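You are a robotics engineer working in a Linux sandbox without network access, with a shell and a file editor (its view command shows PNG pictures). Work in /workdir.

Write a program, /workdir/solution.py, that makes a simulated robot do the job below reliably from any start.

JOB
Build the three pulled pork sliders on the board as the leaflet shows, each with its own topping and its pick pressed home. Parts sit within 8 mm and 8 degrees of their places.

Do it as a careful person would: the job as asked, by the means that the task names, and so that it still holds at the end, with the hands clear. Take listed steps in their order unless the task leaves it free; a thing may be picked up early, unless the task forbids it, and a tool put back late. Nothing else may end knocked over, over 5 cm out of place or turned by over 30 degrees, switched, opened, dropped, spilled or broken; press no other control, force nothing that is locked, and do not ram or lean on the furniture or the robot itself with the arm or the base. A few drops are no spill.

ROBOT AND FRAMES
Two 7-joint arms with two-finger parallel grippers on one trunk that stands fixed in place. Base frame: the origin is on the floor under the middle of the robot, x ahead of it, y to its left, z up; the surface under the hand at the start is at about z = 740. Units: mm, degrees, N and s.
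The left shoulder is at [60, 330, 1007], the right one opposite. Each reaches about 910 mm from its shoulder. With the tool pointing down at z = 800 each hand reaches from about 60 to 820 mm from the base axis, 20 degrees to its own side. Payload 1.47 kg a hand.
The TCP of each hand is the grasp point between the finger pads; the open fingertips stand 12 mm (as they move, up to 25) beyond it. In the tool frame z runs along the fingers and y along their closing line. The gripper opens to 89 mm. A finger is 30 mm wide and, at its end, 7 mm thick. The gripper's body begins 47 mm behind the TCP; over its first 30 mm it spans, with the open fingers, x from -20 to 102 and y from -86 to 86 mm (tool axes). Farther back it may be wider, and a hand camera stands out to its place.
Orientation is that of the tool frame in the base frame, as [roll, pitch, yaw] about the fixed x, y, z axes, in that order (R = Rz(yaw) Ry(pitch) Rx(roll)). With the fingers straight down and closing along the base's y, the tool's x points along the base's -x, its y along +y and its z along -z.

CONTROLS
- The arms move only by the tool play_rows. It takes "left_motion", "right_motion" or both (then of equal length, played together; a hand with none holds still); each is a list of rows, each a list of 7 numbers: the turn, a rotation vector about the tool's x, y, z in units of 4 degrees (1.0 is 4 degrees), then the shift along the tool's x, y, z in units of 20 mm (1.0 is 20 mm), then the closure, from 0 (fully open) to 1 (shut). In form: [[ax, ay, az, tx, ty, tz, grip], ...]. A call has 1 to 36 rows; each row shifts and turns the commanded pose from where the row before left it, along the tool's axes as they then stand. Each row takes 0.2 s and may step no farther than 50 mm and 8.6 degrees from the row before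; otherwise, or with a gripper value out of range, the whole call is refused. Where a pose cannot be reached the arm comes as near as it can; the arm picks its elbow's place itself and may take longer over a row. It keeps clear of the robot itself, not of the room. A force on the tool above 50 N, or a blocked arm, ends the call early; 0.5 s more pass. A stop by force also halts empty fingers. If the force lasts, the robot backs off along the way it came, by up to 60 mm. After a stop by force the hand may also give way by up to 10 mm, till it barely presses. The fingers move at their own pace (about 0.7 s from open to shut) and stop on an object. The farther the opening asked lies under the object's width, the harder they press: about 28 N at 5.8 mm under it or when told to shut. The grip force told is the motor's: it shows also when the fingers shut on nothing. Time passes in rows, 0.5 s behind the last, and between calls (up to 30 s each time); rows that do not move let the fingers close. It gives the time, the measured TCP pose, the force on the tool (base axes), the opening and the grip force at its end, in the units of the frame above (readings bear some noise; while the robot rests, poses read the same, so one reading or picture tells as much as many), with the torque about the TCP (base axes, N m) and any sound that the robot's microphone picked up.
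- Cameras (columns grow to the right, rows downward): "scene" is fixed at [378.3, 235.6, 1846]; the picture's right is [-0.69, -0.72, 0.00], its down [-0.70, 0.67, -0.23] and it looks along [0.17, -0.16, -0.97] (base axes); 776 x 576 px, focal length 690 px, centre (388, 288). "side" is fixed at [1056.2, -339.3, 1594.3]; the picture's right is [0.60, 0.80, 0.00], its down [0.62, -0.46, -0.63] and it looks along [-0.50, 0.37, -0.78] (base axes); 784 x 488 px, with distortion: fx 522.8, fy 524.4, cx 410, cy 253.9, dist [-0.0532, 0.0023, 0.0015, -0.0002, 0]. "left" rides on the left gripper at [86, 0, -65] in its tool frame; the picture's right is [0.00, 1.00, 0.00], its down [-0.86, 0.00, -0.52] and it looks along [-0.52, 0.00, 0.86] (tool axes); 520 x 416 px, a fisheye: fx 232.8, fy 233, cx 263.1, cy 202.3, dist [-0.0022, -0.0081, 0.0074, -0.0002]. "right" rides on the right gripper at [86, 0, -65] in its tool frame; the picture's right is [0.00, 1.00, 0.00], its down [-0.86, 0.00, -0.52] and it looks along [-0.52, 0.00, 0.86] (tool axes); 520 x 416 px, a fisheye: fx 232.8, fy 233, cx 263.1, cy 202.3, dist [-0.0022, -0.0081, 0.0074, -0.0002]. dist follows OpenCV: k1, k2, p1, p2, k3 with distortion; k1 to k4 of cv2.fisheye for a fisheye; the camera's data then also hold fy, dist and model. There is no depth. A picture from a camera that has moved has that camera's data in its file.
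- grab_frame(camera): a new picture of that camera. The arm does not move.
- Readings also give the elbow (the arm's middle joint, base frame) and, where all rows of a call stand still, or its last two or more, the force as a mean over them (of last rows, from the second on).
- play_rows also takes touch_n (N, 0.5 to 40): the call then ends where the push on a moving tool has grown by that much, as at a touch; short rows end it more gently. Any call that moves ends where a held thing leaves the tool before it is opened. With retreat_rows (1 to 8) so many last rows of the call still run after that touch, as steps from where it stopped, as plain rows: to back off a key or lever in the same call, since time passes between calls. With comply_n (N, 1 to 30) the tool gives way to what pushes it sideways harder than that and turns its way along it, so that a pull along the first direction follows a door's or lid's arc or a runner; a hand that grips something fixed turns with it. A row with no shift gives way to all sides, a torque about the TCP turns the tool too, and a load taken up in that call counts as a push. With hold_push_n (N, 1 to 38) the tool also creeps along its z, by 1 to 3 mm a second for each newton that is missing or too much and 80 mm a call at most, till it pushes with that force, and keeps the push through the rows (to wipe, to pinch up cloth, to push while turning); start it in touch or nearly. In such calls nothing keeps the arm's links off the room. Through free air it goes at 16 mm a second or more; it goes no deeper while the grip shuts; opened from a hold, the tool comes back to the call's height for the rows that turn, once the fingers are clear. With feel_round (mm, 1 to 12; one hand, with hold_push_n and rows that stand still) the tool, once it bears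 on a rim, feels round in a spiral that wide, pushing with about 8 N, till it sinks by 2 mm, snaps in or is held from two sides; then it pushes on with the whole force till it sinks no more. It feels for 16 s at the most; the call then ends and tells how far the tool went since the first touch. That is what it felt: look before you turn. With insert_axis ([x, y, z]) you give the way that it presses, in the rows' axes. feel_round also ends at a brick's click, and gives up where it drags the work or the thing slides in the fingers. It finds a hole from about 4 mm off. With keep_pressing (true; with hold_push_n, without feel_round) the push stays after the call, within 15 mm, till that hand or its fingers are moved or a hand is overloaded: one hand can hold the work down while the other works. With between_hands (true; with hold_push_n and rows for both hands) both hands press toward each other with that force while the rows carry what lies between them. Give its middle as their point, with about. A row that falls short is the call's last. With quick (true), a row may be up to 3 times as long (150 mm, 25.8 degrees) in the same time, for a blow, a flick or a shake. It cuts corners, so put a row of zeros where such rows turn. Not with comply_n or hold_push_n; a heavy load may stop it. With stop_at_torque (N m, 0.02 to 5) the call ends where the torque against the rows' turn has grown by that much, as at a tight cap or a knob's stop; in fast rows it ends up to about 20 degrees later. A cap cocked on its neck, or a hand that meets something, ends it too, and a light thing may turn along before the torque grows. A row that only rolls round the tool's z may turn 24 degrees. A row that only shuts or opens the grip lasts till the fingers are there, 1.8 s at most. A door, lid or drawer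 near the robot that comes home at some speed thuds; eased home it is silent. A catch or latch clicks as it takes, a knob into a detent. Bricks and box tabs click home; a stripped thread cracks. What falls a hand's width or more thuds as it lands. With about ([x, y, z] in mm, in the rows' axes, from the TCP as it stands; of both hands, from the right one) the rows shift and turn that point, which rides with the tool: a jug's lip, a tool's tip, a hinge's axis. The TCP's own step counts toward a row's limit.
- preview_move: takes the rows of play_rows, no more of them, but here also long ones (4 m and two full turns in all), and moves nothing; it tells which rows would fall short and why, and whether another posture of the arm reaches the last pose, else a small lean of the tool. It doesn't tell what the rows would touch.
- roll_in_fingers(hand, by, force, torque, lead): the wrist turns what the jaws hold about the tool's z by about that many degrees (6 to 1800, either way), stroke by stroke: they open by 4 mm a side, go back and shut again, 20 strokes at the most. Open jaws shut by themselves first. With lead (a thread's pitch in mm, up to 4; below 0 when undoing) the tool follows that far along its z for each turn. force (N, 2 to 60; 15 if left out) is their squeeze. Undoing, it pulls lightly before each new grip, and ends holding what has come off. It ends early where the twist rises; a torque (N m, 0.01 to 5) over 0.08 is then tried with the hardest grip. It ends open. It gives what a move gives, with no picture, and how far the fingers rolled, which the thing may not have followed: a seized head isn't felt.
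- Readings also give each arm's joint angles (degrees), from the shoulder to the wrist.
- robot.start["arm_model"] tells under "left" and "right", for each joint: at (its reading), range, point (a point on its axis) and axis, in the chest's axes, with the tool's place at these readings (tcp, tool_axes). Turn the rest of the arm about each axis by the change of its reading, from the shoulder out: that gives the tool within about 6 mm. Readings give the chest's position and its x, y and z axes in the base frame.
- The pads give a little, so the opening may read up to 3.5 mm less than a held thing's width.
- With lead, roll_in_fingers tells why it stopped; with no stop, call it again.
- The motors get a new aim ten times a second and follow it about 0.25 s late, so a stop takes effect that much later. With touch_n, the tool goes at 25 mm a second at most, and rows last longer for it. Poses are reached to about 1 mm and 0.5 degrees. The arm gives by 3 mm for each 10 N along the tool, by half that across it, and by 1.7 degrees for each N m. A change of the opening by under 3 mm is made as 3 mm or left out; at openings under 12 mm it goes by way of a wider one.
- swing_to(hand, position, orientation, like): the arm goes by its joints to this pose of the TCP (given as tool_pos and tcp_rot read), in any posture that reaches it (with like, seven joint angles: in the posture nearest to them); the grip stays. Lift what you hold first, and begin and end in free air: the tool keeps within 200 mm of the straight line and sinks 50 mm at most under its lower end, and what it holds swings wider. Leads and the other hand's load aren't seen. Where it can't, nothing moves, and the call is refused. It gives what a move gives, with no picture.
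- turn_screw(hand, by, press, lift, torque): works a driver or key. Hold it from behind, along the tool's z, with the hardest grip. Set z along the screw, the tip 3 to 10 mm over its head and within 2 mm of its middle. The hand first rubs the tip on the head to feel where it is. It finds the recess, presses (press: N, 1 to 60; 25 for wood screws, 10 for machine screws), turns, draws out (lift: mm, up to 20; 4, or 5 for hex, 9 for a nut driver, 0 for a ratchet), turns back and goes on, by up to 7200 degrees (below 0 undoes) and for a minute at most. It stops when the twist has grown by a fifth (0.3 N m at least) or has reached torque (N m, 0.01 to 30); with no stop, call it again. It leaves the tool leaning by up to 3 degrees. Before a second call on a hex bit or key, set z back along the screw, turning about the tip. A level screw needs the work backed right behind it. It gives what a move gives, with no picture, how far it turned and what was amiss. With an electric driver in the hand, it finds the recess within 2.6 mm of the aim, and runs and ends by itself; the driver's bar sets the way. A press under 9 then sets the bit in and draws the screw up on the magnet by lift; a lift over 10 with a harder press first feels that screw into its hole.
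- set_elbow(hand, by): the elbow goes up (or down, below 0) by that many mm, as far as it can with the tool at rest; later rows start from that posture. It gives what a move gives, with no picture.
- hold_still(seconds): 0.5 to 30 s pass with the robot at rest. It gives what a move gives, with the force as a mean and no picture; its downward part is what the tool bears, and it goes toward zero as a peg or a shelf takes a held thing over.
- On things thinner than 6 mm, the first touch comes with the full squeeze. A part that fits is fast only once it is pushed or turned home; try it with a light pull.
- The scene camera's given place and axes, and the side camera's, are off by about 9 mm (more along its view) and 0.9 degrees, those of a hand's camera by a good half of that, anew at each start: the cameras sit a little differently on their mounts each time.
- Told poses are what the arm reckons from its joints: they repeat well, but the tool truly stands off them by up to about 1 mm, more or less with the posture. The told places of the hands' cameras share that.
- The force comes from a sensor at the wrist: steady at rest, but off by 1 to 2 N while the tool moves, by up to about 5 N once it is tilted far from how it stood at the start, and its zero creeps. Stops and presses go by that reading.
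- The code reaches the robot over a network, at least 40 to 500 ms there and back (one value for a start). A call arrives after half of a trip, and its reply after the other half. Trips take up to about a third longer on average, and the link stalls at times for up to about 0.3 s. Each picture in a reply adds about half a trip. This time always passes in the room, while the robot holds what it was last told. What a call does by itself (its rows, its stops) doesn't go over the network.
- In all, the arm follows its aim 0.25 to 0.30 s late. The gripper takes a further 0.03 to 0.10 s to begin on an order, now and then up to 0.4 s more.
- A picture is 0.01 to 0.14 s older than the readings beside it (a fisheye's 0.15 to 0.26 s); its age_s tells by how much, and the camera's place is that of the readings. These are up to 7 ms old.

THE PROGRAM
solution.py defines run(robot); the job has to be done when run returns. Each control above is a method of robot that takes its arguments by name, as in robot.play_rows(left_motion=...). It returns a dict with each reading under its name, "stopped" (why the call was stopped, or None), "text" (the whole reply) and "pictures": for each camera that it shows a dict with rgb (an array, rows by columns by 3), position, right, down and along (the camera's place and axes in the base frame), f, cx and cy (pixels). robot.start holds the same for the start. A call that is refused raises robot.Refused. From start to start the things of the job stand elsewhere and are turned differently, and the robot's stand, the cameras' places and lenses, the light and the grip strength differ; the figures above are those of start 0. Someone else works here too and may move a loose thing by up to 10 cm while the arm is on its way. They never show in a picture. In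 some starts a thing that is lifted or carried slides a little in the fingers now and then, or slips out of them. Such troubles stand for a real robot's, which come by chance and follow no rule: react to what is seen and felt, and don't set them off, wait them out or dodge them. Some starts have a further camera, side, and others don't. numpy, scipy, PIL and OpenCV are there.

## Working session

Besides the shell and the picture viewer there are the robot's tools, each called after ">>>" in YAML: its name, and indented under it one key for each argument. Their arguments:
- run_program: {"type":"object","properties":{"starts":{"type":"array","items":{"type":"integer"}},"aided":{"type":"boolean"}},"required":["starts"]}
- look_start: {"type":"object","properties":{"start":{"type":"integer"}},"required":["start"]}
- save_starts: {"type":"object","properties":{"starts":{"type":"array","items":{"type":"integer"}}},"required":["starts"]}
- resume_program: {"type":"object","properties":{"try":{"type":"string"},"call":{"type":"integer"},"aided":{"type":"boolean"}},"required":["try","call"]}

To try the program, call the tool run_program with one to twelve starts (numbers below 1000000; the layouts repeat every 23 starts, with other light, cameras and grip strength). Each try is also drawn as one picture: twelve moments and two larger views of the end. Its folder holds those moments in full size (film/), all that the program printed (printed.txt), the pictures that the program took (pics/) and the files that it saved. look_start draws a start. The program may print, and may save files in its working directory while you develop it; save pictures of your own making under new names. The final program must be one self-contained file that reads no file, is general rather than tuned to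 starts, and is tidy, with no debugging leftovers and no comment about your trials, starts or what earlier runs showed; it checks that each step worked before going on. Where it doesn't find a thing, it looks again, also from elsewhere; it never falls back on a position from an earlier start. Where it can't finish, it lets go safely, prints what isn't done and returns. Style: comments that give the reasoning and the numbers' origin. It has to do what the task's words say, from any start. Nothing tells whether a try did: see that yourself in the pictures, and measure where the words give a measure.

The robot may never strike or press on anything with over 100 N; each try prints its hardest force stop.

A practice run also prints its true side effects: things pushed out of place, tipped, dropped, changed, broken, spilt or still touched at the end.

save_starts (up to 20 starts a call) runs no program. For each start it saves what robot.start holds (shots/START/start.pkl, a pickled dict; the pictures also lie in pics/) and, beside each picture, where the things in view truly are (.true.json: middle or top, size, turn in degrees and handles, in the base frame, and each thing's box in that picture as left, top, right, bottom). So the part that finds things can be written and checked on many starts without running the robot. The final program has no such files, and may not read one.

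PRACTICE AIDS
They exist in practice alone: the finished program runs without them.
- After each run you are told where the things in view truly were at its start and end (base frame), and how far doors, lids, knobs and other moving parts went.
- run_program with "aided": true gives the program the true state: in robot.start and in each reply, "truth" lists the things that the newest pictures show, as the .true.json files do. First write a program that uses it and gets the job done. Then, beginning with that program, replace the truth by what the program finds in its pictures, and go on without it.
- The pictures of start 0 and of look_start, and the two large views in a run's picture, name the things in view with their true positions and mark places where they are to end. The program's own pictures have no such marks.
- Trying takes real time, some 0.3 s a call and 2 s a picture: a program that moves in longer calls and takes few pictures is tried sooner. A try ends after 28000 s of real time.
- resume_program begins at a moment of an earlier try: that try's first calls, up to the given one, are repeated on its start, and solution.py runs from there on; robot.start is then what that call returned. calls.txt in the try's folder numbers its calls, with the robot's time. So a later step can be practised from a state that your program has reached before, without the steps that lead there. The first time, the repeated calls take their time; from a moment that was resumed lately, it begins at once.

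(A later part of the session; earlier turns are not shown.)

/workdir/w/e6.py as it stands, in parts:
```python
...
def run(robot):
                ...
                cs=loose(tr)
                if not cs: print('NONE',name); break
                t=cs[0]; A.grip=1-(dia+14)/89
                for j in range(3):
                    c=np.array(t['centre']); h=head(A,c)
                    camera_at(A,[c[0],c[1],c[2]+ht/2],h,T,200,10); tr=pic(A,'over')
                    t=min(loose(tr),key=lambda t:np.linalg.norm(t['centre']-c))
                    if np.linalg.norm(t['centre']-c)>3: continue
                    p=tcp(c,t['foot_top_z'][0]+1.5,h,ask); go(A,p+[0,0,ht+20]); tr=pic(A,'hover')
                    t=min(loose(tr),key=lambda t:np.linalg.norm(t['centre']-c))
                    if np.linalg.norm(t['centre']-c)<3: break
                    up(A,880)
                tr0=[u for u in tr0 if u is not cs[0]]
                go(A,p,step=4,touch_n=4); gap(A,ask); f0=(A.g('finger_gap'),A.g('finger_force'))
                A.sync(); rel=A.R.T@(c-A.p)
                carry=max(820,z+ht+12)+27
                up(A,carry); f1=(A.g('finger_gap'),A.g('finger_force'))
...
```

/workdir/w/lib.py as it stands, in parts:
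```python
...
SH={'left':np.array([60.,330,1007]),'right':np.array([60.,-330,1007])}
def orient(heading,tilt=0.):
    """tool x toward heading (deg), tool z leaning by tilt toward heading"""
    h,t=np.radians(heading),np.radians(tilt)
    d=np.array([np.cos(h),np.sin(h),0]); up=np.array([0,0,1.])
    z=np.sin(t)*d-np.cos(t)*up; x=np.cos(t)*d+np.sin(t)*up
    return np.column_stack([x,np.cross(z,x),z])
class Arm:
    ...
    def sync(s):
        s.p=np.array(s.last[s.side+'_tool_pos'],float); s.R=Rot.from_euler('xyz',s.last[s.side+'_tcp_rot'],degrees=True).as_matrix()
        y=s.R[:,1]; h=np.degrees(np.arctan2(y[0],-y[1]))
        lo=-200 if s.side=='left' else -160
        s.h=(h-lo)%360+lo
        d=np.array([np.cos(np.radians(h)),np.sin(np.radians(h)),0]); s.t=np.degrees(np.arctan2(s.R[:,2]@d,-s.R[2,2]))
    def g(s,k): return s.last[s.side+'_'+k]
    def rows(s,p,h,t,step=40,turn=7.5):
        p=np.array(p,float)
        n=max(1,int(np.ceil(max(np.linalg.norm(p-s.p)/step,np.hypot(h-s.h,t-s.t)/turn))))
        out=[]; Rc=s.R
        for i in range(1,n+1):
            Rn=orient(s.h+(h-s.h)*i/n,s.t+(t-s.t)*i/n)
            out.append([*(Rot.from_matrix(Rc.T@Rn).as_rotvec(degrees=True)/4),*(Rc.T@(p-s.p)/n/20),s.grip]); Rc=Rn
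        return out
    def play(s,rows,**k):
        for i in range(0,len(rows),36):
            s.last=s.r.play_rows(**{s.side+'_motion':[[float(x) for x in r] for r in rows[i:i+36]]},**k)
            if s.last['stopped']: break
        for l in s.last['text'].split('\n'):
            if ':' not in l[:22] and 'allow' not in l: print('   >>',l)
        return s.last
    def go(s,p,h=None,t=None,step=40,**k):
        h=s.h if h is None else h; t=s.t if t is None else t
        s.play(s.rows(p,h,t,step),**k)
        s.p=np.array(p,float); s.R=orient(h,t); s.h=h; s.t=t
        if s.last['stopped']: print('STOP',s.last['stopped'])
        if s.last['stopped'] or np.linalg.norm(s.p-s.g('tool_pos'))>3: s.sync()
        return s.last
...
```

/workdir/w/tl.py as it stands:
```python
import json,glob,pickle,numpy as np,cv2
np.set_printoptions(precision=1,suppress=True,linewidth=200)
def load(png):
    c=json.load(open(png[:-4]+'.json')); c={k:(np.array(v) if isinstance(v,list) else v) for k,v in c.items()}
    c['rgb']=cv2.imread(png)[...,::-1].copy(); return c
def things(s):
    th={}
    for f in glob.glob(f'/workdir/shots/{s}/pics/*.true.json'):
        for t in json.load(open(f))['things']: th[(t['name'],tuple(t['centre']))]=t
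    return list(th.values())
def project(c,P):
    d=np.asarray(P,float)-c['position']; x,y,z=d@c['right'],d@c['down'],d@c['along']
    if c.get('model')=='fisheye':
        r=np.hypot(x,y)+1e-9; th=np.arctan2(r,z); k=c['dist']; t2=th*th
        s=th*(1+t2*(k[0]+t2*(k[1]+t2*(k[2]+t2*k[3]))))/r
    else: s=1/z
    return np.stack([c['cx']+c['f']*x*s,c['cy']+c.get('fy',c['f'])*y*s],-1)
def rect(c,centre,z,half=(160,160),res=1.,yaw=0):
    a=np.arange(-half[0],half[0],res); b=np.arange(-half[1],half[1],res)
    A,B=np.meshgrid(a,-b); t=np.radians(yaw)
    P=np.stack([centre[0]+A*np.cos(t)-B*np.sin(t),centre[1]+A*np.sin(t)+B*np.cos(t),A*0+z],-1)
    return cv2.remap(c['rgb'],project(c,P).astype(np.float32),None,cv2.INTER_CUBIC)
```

```bash
cd /workdir; ls runs/009_start4/; cat >> w/tl.py <<'E'
def dataset(run):
    D=pickle.load(open(f'/workdir/runs/{run}/data.pkl','rb'))
    for d in D: d['pic']['rgb']=cv2.imdecode(d['pic']['rgb'],1)
    return D
def sheet(ims,cols,out='/workdir/w/a.png',sc=1):
    ims=[cv2.resize(i,None,fx=sc,fy=sc,interpolation=cv2.INTER_AREA if sc<1 else cv2.INTER_CUBIC) for i in ims]
    H=max(i.shape[0] for i in ims);W=max(i.shape[1] for i in ims)
    ims=[cv2.copyMakeBorder(i,0,H-i.shape[0],0,W-i.shape[1],0) for i in ims]
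    while len(ims)%cols: ims.append(ims[0]*0)
    cv2.imwrite(out,np.vstack([np.hstack(ims[i:i+cols]) for i in range(0,len(ims),cols)])[...,::-1])
E
python3 - <<'E'
import sys; sys.path.insert(0,'w')
from tl import *
ims=[]
for run,name,n in (('009_start4','pulled pork portion',3),('009_start2','bun top',11)):
    D=dataset(run); idx=[i for i,d in enumerate(D) if d['tag']=='after'][n]
    for d in D[idx-2:idx+1]:
        print(d['tag'],d['state'],[(t['centre'],t['tilt']) for t in d['truth'] if t['name']==name]); ims.append(d['pic']['rgb'])
sheet(ims,3,sc=0.8)
E
grep -n 'out of reach' runs/009_start4/printed.txt | head -8 | cut -c1-140;  grep -n 'out of reach' runs/009_start2/printed.txt | head -8| cut -c1-140
```

```text
calls.txt
data.pkl
film
film.png
pics
printed.txt
solution.py
before {'tool_pos': [649.0, 55.4, 847.1], 'tcp_rot': [179.9, -30.3, 33.1], 'finger_gap': 52.8} [([650.0, 57.0, 827.0], 1), ([733.0, -229.0, 753.0], 0), ([755.0, -311.0, 753.0], 0)]
low {'tool_pos': [649.1, 55.6, 846.1], 'tcp_rot': [179.9, -30.4, 33.1], 'finger_gap': 52.8} [([650.0, 57.0, 826.0], 1), ([733.0, -229.0, 753.0], 0), ([755.0, -311.0, 753.0], 0)]
after {'tool_pos': [648.0, 54.9, 845.6], 'tcp_rot': [-179.5, -30.0, 32.8], 'finger_gap': 66.4} [([677.0, 33.0, 784.0], 90), ([733.0, -229.0, 753.0], 0), ([755.0, -311.0, 753.0], 0)]
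before {'tool_pos': [615.1, 45.4, 867.1], 'tcp_rot': [-179.7, -30.0, -27.1], 'finger_gap': 51.9} [([652.0, 191.0, 815.0], 0), ([660.0, 105.0, 815.0], 0), ([616.0, 46.0, 850.0], 0)]
low {'tool_pos': [646.0, 31.4, 866.7], 'tcp_rot': [179.9, -29.8, -26.8], 'finger_gap': 51.9} [([652.0, 191.0, 815.0], 0), ([660.0, 105.0, 815.0], 0), ([647.0, 31.0, 850.0], 1)]
after {'tool_pos': [626.4, 39.7, 899.7], 'tcp_rot': [179.8, -30.1, -26.9], 'finger_gap': 69.9} [([652.0, 191.0, 815.0], 0), ([660.0, 109.0, 815.0], 0), ([651.0, 65.0, 786.0], 94)]
3:   >> 31.6 right hand out of reach, approached as far as the arm can: row 3 (row 3: the arm is stretc
9:   >> 154.3 right hand out of reach, approached as far as the arm can: row 1 (row 1: the arm is stretc
10:   >> 155.4 right hand out of reach, approached as far as the arm can: row 1 (row 1: the arm is stretc
11:   >> 158.4 right hand out of reach, approached as far as the arm can: row 2 (row 2: the arm is stretc
12:   >> 162.1 right hand out of reach, approached as far as the arm can: row 1 (row 1: the arm is stretc
15:   >> 166.8 right hand out of reach, approached as far as the arm can: row 3 (row 3: the arm is stretc
16:   >> 170.1 right hand out of reach, approached as far as the arm can: row 10 (row 10: the arm is stre
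17:   >> 172.6 right hand out of reach, approached as far as the arm can: row 2 (row 2: the arm is stretc
18:   >> 382.2 left hand out of reach, approached as far as the arm can: row 2 (row 2: joint 1 at its end
19:   >> 383.4 left hand out of reach, approached as far as the arm can: row 1 (row 1: joint 1 at its end
20:   >> 392.4 left hand out of reach, approached as far as the arm can: row 1 (row 1: joint 1 at its end
50:   >> 424.1 left hand out of reach, approached as far as the arm can: row 2 (row 2: joint 1 at its end
51:   >> 426.4 left hand out of reach, approached as far as the arm can: row 4 (row 4: joint 1 at its end
53:   >> 434.0 left hand out of reach, approached as far as the arm can: row 3 (row 3: joint 1 at its end
54:   >> 435.8 left hand out of reach, approached as far as the arm can: row 1 (row 1: joint 1 at its end
55:   >> 437.5 left hand out of reach, approached as far as the arm can: row 1 (row 1: joint 1 at its end
```

View /workdir/w/a.png

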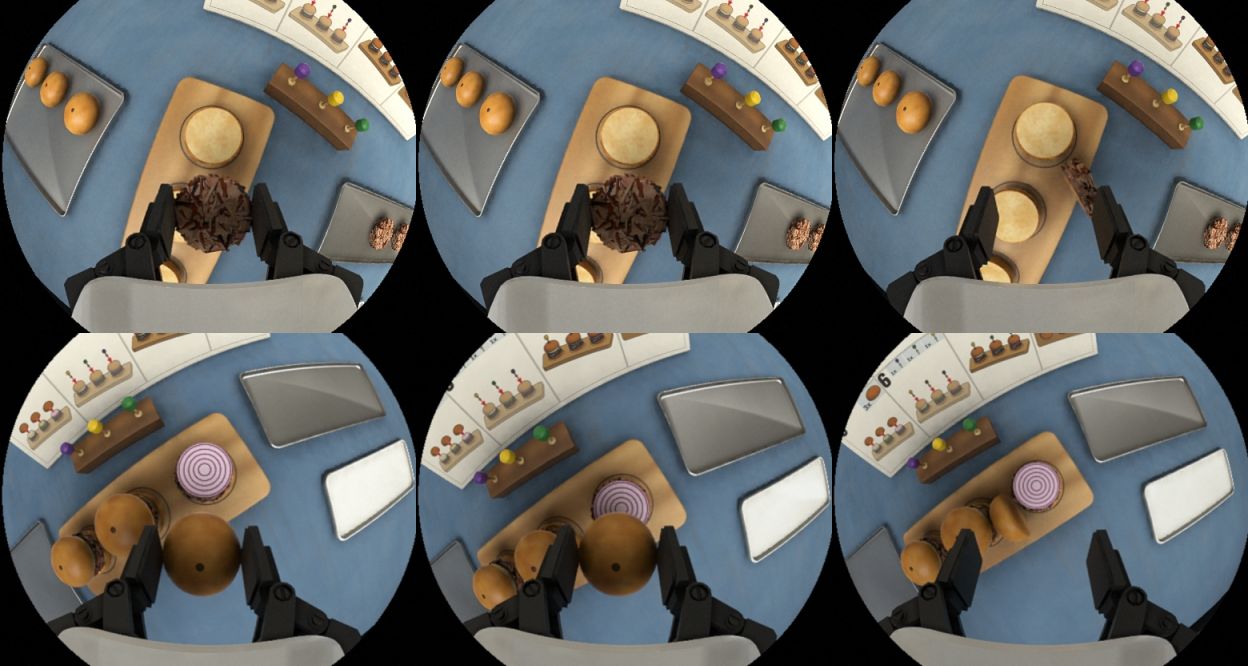

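```bash
cd /workdir; cat >> w/lib.py <<'E'
from scipy.optimize import least_squares
def fk(m,q):
    R=np.eye(3); t=np.zeros(3)
    for p,a,d in zip(m['point'],m['axis'],np.array(q)-m['at']):
        p=np.array(p); Rj=Rot.from_rotvec(np.array(a)/np.linalg.norm(a)*np.radians(d)).as_matrix()
        t=t+R@(p-Rj@p); R=R@Rj
    return R@m['tcp']+t+[0,0,1007], R@np.array(m['tool_axes']).T
def ik(m,p,R):
    def f(q):
        a,b=fk(m,q); return np.r_[a-p,Rot.from_matrix(b@R.T).as_rotvec()*300,q[2]*.05]
    r=least_squares(f,[0,30,0,100,0,20,0],bounds=np.array(m['range']).T); return r.x
E
cat > w/e7.py <<'E'
def run(robot):
    rng=np.random.default_rng(0)
    for side,sg in (('left',-1),('right',1)):
        A=Arm(robot,side); m=robot.start['arm_model'][side]; S=SH[side]
        P=lambda r,az,z:np.array([S[0]+r*np.cos(np.radians(az)),S[1]+r*np.sin(np.radians(az)),z])
        def swing(r,az,z,t=30,dh=0):
            R=orient(az+dh,t); q=ik(m,P(r,az,z),R); t0=A.last['t']
            try: A.last=robot.swing_to(hand=side,position=P(r,az,z).tolist(),orientation=Rot.from_matrix(R).as_euler('xyz',degrees=True).tolist(),like=q.tolist())
            except robot.Refused as e: print('refused',e); return
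            A.sync(); print('swing',r,az,z,q.round(),np.round(A.g('joint angles')),'err',A.p-P(r,az,z),'%.1f'%(A.last['t']-t0))
        def arc(r,az,z):
            A.sync(); v=A.p-S; r0=np.hypot(*v[:2]); az0=np.degrees(np.arctan2(v[1],v[0])); z0=A.p[2]; h0=A.h
            n=int(np.ceil(max(np.linalg.norm(P(r,az,z)-A.p)/36,abs(az-h0)/7,1))); rows=[]
            for i in range(1,n+1):
                f=i/n; p=P(r0+(r-r0)*f,az0+(az-az0)*f,z0+(z-z0)*f); h=h0+(az-h0)*f
                rows+=A.rows(p,h,30,step=49,turn=8.5); A.p=p;A.h=h;A.t=30;A.R=orient(h,30)
            t0=A.last['t']; A.play(rows); A.sync(); print('  arc',r,az,z,np.round(A.g('joint angles')),'err',A.p-P(r,az,z),'%.1f'%(A.last['t']-t0))
        A.go(A.p*[1,1,0]+[0,0,1000],0,0)
        swing(480,-sg*25,980)
        for k in range(2):
            for r,az,z in ((400,sg*25,900),(400,sg*25,840),(700,sg*40,850),(700,sg*40,930),(450,-sg*10,900),(450,-sg*10,840),(780,sg*30,860),(480,sg*40,930),(650,-sg*15,900)): arc(r,az,z)
            swing(450,sg*25,900)
        swing(750,sg*30,900); swing(600,sg*30,950,30,45); swing(600,sg*30,950,30,-45); swing(480,-sg*25,980)
    print(A.last['text'])
E
cat w/lib.py w/e7.py > solution.py
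```

```text
(no output)
```

>>> run_program:
  starts: [0]

```text
start 0: the program ran to its end; ended at 140 s after 52 calls; force stops 0; side effects: none; picture: runs/010_start0/film.png
truly, at the start (base frame, mm): slider board middle [504.0, 106.0, 749.0], turned -109.0 degrees; bun bottom middle [579.0, 522.0, 752.0], turned -75.0 degrees; pulled pork portion middle [728.0, -112.0, 753.0], turned -86.0 degrees; coleslaw portion middle [569.0, -245.0, 749.0], turned -76.0 degrees; bun top middle [670.0, 546.0, 757.0], turned -75.0 degrees; bun bottom middle [601.0, 440.0, 752.0], turned -75.0 degrees; pulled pork portion middle [735.0, -197.0, 753.0], turned -86.0 degrees; pickle slice middle [588.0, -321.0, 749.0], turned -76.0 degrees; bun top middle [692.0, 464.0, 757.0], turned -75.0 degrees; bun bottom middle [623.0, 358.0, 752.0], turned -75.0 degrees; pulled pork portion middle [742.0, -282.0, 753.0], turned -86.0 degrees; onion slice middle [549.0, -169.0, 749.0], turned -76.0 degrees; bun top middle [714.0, 382.0, 757.0], turned -75.0 degrees; yellow pick middle [681.0, 136.0, 777.0], turned -123.0 degrees; green pick middle [657.0, 98.0, 777.0], turned -123.0 degrees; purple pick middle [706.0, 173.0, 777.0], turned -123.0 degrees
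truly, at the end (base frame, mm): slider board middle [504.0, 106.0, 749.0], turned -109.0 degrees; bun bottom middle [579.0, 522.0, 752.0], turned -75.0 degrees; pulled pork portion middle [728.0, -112.0, 753.0], turned -86.0 degrees; coleslaw portion middle [569.0, -245.0, 749.0], turned -76.0 degrees; bun top middle [670.0, 546.0, 757.0], turned -75.0 degrees; bun bottom middle [601.0, 440.0, 752.0], turned -75.0 degrees; pulled pork portion middle [735.0, -197.0, 753.0], turned -86.0 degrees; pickle slice middle [588.0, -321.0, 749.0], turned -76.0 degrees; bun top middle [692.0, 464.0, 757.0], turned -75.0 degrees; bun bottom middle [623.0, 358.0, 752.0], turned -75.0 degrees; pulled pork portion middle [742.0, -282.0, 753.0], turned -86.0 degrees; onion slice middle [549.0, -169.0, 749.0], turned -76.0 degrees; bun top middle [714.0, 382.0, 757.0], turned -75.0 degrees; yellow pick middle [681.0, 136.0, 777.0], turned -123.0 degrees; green pick middle [657.0, 98.0, 777.0], turned -123.0 degrees; purple pick middle [706.0, 173.0, 777.0], turned -123.0 degrees
97. -5. 24.  3.] err [ 0.7 -1.6 -0.7] 1.2
  arc 450 -10 900 [  1. -11. -12. 154. -10.   7.   7.] err [0.  0.5 0. ] 3.7
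  arc 450 -10 840 [  3.   0. -14. 156.  -7.  -7.   6.] err [ 0.4 -0.6  0.2] 1.1
  arc 780 30 860 [ 25.  51.   7.  72. -10.  28.   5.] err [-1.7  0.5 -0.7] 3.7
  arc 480 40 930 [ 25. -10.  17. 147.   9.  12.  -6.] err [-0.8  1.  -1.1] 2.6
  arc 650 -15 900 [-11.  23.  -4. 111.   6.  17.  -4.] err [ 2.7  1.7 -0.3] 4.0
swing 450 25 900 [ 25. -11.   0. 155.   0.   7.  -0.] [ 25. -11.   0. 155.   1.   7.  -1.] err [-0.5 -0.4 -0.2] 1.9
  arc 400 25 900 [ 25. -22.   0. 164.   1.   7.  -1.] err [ 0.1  0.4 -0.1] 1.1
  arc 400 25 840 [ 22.  -8.   3. 166.   0.  -8.   0.] err [ 0.1 -0.3 -0.2] 1.1
  arc 700 40 850 [40. 36. -0. 99.  0. 15. -0.] err [ 0.9 -0.4  0.3] 2.7
  arc 700 40 930 [40. 28.  0. 96.  0. 25.  0.] err [ 0.4 -0.3  0.6] 1.3
  arc 450 -10 900 [  4. -12. -17. 155. -15.   6.  11.] err [0.  0.  0.1] 3.7
  arc 450 -10 840 [  4.   0. -17. 156. -15.  -6.  12.] err [0.5 0.  0.8] 1.0
  arc 780 30 860 [28. 50.  3. 72. -4. 28.  2.] err [-2.   1.3 -0.3] 4.1
  arc 480 40 930 [ 31. -10.  10. 148.   4.  12.  -3.] err [-1.1 -0.3 -0.2] 2.7
  arc 650 -15 900 [ -5.  23. -10. 111.  10.  17.  -8.] err [ 0.6  1.2 -0.2] 3.8
swing 450 25 900 [ 25. -11.   0. 155.   0.   7.  -0.] [ 24. -11.   1. 155.   1.   6.  -1.] err [-0.8  0.4  0. ] 1.8
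swing 750 30 900 [30. 41.  0. 82.  0. 27. -0.] [29. 41.  1. 82. -1. 28.  0.] err [-0.   0.5 -0.6] 2.4
swing 600 30 950 [ 24.  14.   0. 109.  35.  42. -75.] [ 22.  14.   2. 110.  34.  42. -74.] err [-0.6 -0.2  0.1] 2.4
swing 600 30 950 [ 36.  14.   0. 109. -35.  42.  75.] [ 39.  14.  -3. 109. -34.  42.  74.] err [-0.2 -0.3  0.3] 3.8
swing 480 -25 980 [-25. -16.  -0. 143.   0.  22.  -0.] [-25. -16.  -0. 143.   0.  22.   0.] err [-0.4 -0.3  0. ] 2.5
t: 139.7
left_tool_pos: [495.6, 532.3, 980.2]
left_tcp_rot: [-179.9, -30.1, 24.8]
left_wrist_force: [0.1, -0.9, -0.2]
left_moment: [0.12, 0.02, 0.09]
left_finger_gap: 88.8
left_finger_force: 0.1
left_joint angles: [-23.8, -15.5, -1.2, 143.2, -0.9, 22.2, 0.6]
left_elbow: [34.0, 320.0, 1303.1]
right_tool_pos: [494.6, -533.2, 980.0]
right_tcp_rot: [-179.9, -30.1, -25.2]
right_wrist_force: [0.4, -0.3, -0.3]
right_moment: [0.05, 0.02, 0.0]
right_finger_gap: 88.8
right_finger_force: 0.0
right_joint angles: [-24.9, -15.6, -0.2, 143.3, 0.1, 22.3, 0.0]
right_elbow: [34.0, -318.1, 1302.9]
chest position: [0.2, -0.1, 1007.0]
chest axes: [[1.0, -0.0001, 0.0], [0.0001, 1.0, 0.0], [0.0, 0.0, 1.0]]
```

```bash
cd /workdir; head -54 $(ls -d runs/* | tail -1)/printed.txt | sed 's/\. / /g' | cut -c1-150 | head -27
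```

```text
swing 480 25 980 [-25 -16  -0 143   0  22  -0.] [-25 -16  -0 143   0  22  -0.] err [-0.2 -0.1 -0.4] 2.0
  arc 400 -25 900 [ 17 -22  11 163  16   9 -11.] err [ 0.7 -0.3 -0.6] 2.8
  arc 400 -25 840 [ 30  -8  -0 166  19  -8 -14.] err [0.9 0.2 1.3] 1.1
   >> left hand out of reach, approached as far as the arm can: row 9 (row 9: the arm would meet the other arm; short by 12.0 mm and 1.0 degrees)
  arc 700 -40 850 [ 40  30  -2 110   5  10  -4.] err [-16.3  44.1  -1.1] 3.3
   >> left hand out of reach, approached as far as the arm can: row 1 (row 1: the arm would meet the other arm; short by 30.0 mm and 1.0 degrees)
  arc 700 -40 930 [ 41  29  -2 110   4  11  -3.] err [-16.9  43.1 -80.1] 1.7
  arc 450 10 900 [  6 -12 -19 155 -17   6  13.] err [-0.7 -1.2 -1.1] 3.5
  arc 450 10 840 [  8   0 -21 156 -14  -6  11.] err [-0.5  0.8 -0.6] 1.2
  arc 780 -30 860 [29 50  2 72 -2 27  1.] err [-2.2 -1.9  2.1] 4.0
  arc 480 -40 930 [ 32 -10   8 147   6  13  -4.] err [1.5 0.5 0.9] 3.2
  arc 650 15 900 [ -5  23 -10 112  11  16  -8.] err [-0.5 -1.3  0.9] 3.9
swing 450 -25 900 [ 25 -11   0 155   0   7  -0.] [ 24 -11   1 155   1   6  -1.] err [-0.5 -0.3 -0.3] 1.9
  arc 400 -25 900 [ 24 -22   1 164   2   8  -1.] err [1.5 0.1 0.3] 1.1
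  arc 400 -25 840 [ 24  -8   2 166   2  -7  -1.] err [-0.8 -0.5  0.2] 1.3
   >> left hand out of reach, approached as far as the arm can: row 9 (row 9: the arm would meet the other arm; short by 10.0 mm and 0.0 degrees)
  arc 700 -40 850 [ 36  30   2 110  -2  10   2.] err [-16.5  43.3  -1.7] 3.2
   >> left hand out of reach, approached as far as the arm can: row 1 (row 1: the arm would meet the other arm; short by 30.0 mm and 1.0 degrees)
  arc 700 -40 930 [ 36  30   2 110  -2  11   2.] err [-16.5  43.1 -80.6] 0.9
  arc 450 10 900 [  0 -11 -12 155 -12   6  10.] err [ 0.2 -1.1  0.2] 3.6
  arc 450 10 840 [  6   0 -16 156  -4  -6   4.] err [ 0.5 -1   0.1] 1.3
  arc 780 -30 860 [27 51  5 71 -7 28  4.] err [ 0.7 -0   0 ] 3.7
  arc 480 -40 930 [ 27 -10  14 147   8  13  -6.] err [ 1.4  0.5 -0.7] 3.5
  arc 650 15 900 [ -8  23  -7 111   8  17  -6.] err [ 1.2 -1.5 -1 ] 4.7
swing 450 -25 900 [ 25 -11   0 155   0   7  -0.] [ 25 -11  -0 154   0   6  -1.] err [ 1.1 -0.1  0.6] 2.6
swing 750 -30 900 [30 41  0 82 -0 27  0.] [28 40  2 82 -2 27  1.] err [-0.7  0.4  0 ] 3.1
swing 600 -30 950 [ 36  14   0 109 -35  42  75.] [ 36  14   0 109 -35  42  75.] err [-0.2  0.1  0.1] 2.4
```

```bash
cd /workdir; cat > w/col.py <<'E'
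import sys; sys.path.insert(0,'/workdir/w')
from tl import *
def chroma(rgb):
    l=np.log(rgb.astype(np.float32)+6)
    f=np.dstack([l.mean(2),l[...,0]-l[...,1],l[...,1]-l[...,2]])
    s=cv2.resize(f,None,fx=.25,fy=.25,interpolation=cv2.INTER_AREA).reshape(-1,3); s=s[s[:,0]>np.log(30)]
    blue=-(s[:,1]+s[:,2]); ref=np.median(s[blue>np.percentile(blue,88)],0)
    for i in range(4): ref=np.median(s[np.linalg.norm(s[:,1:]-ref[1:],axis=1)<0.08],0)
    return f-ref,ref
def allpics():
    for s in sorted(int(x.split('/')[-1]) for x in glob.glob('/workdir/shots/*')):
        for cam in ('scene','left','right'):
            c=load(f'/workdir/shots/{s}/pics/000_{cam}.png'); yield (s,cam,'start'),c,json.load(open(f'/workdir/shots/{s}/pics/000_{cam}.true.json'))['things']
    for r in sorted(glob.glob('/workdir/runs/009*/data.pkl')):
        for i,d in enumerate(dataset(r.split('/')[-2])): yield (r.split('/')[-2],d['cam'],d['tag'],i),d['pic'],d['truth']
if __name__=='__main__':
    out=[];refs=[]
    for key,c,tr in allpics():
        f,ref=chroma(c['rgb']); refs.append((key,ref))
        if key[2]=='start' and key[1]!='scene': continue
        for t in tr:
            if t['name'] not in ('slider board',) and t['size'][0]>60: continue
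            P=np.array([*t['centre'][:2],t['foot_top_z'][1]])
            if any(u is not t and np.hypot(*(np.subtract(u['centre'],P)[:2]))<30 and u['centre'][2]>t['centre'][2] for u in tr) or t['tilt']>10: continue
            d=P-c['position']; d/=np.linalg.norm(d)
            if key[1]!='scene' and (d[2]>-0.85 or (d@c['down']>0.12 and abs(d@c['right'])>.12) or d@c['down']>.4): continue
            r=min(t['size'][0]/2,25)*(0.55 if key[1]=='scene' else 0.7); g=np.mgrid[-r:r:15j,-r:r:15j].reshape(2,-1).T; g=g[np.hypot(*g.T)<r]
            uv=project(c,P+np.c_[g,g[:,0]*0])
            if key[1]=='scene':
                b=t['box']; 
                if 'pick ' in t['name']+' ': continue
                uv+=np.array([(b[0]+b[2])/2,(b[1]+b[3])/2])-project(c,np.array(t['centre']))
            v=cv2.remap(f,uv[None].astype(np.float32),None,1)[0]
            out.append((t['name'],key,np.median(v,0),v.std(0)))
    pickle.dump(out,open('/workdir/w/col.pkl','wb'))
    R=np.array([r for k,r in refs]); np.set_printoptions(precision=2); print('table',np.percentile(R,[0,5,50,95,100],axis=0).T)
    names=sorted(set(o[0] for o in out)); im=np.full((760,900,3),255,np.uint8)
    cols=dict(zip(names,[(0,170,255),(0,80,200),(0,200,0),(0,90,0),(255,0,255),(120,200,120),(40,40,120),(150,0,100),(120,120,120),(0,220,220)]))
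    for n in names:
        v=np.array([o[2] for o in out if o[0]==n]); sd=np.array([o[3] for o in out if o[0]==n])
        print(n,len(v),'L',np.percentile(v[:,0],[5,50,95]),'a',np.percentile(v[:,1],[5,50,95]),'b',np.percentile(v[:,2],[5,50,95]),'sdL',np.percentile(sd[:,0],[5,50,95]))
        for o in out:
            if o[0]==n: cv2.circle(im,(int(300+o[2][1]*500),int(600-o[2][2]*300)),3,cols[n],-1 if o[1][1]!='scene' else 1)
        cv2.putText(im,n,(5,20+18*names.index(n)),0,.5,cols[n],2)
    cv2.drawMarker(im,(300,600),(255,0,0)); cv2.imwrite('/workdir/w/a.png',im)
E
python3 w/col.py
```

```text
Traceback (most recent call last):
  File "/workdir/w/col.py", line 30, in <module>
    b=t['box'];
      ~^^^^^^^
KeyError: 'box'
```

View /workdir/w/a.png

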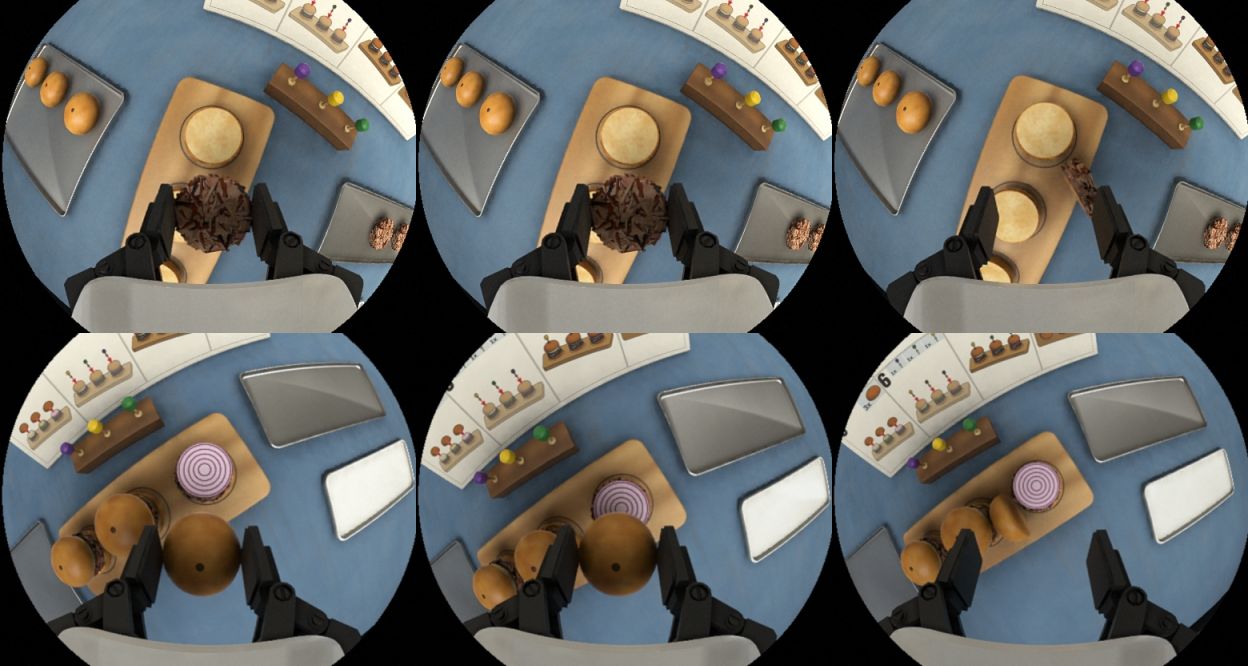

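```bash
cd /workdir; sed -i "s/b=t\['box'\]; /b=t.get('box')\n                if b is None: continue/" w/col.py; python3 w/col.py
```

```text
table [[ 4.34  4.47  4.74  4.93  5.09]
 [-0.28 -0.24 -0.21 -0.08 -0.07]
 [-0.25 -0.19 -0.14 -0.09 -0.08]]
bun bottom 267 L [-0.44  0.35  0.47] a [0.33 0.36 0.39] b [0.49 0.54 0.59] sdL [0.04 0.05 0.15]
bun top 225 L [-0.94 -0.    0.1 ] a [0.55 0.58 0.6 ] b [0.78 0.86 0.9 ] sdL [0.12 0.18 0.36]
coleslaw portion 47 L [-0.41  0.49  0.62] a [0.22 0.23 0.24] b [0.4  0.43 0.45] sdL [0.05 0.1  0.25]
green pick 51 L [-0.91 -0.39 -0.08] a [-0.4  -0.03  0.4 ] b [0.48 0.67 0.77] sdL [0.04 0.09 0.45]
onion slice 77 L [-0.23  0.55  0.69] a [0.31 0.36 0.39] b [0.06 0.08 0.11] sdL [0.07 0.14 0.29]
pickle slice 53 L [-0.74  0.22  0.41] a [0.21 0.22 0.23] b [0.75 0.84 0.88] sdL [0.08 0.15 0.4 ]
pulled pork portion 172 L [-1.1  -0.08  0.07] a [0.48 0.51 0.53] b [0.39 0.43 0.46] sdL [0.19 0.33 0.45]
purple pick 61 L [-0.62 -0.29 -0.06] a [0.5  0.6  0.62] b [-0.53 -0.44  0.04] sdL [0.05 0.1  0.16]
slider board 90 L [-0.19  0.2   0.36] a [0.41 0.44 0.46] b [0.49 0.56 0.6 ] sdL [0.06 0.08 0.22]
yellow pick 61 L [-0.46 -0.16  0.06] a [0.37 0.4  0.46] b [0.61 1.26 1.46] sdL [0.07 0.17 0.26]
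```

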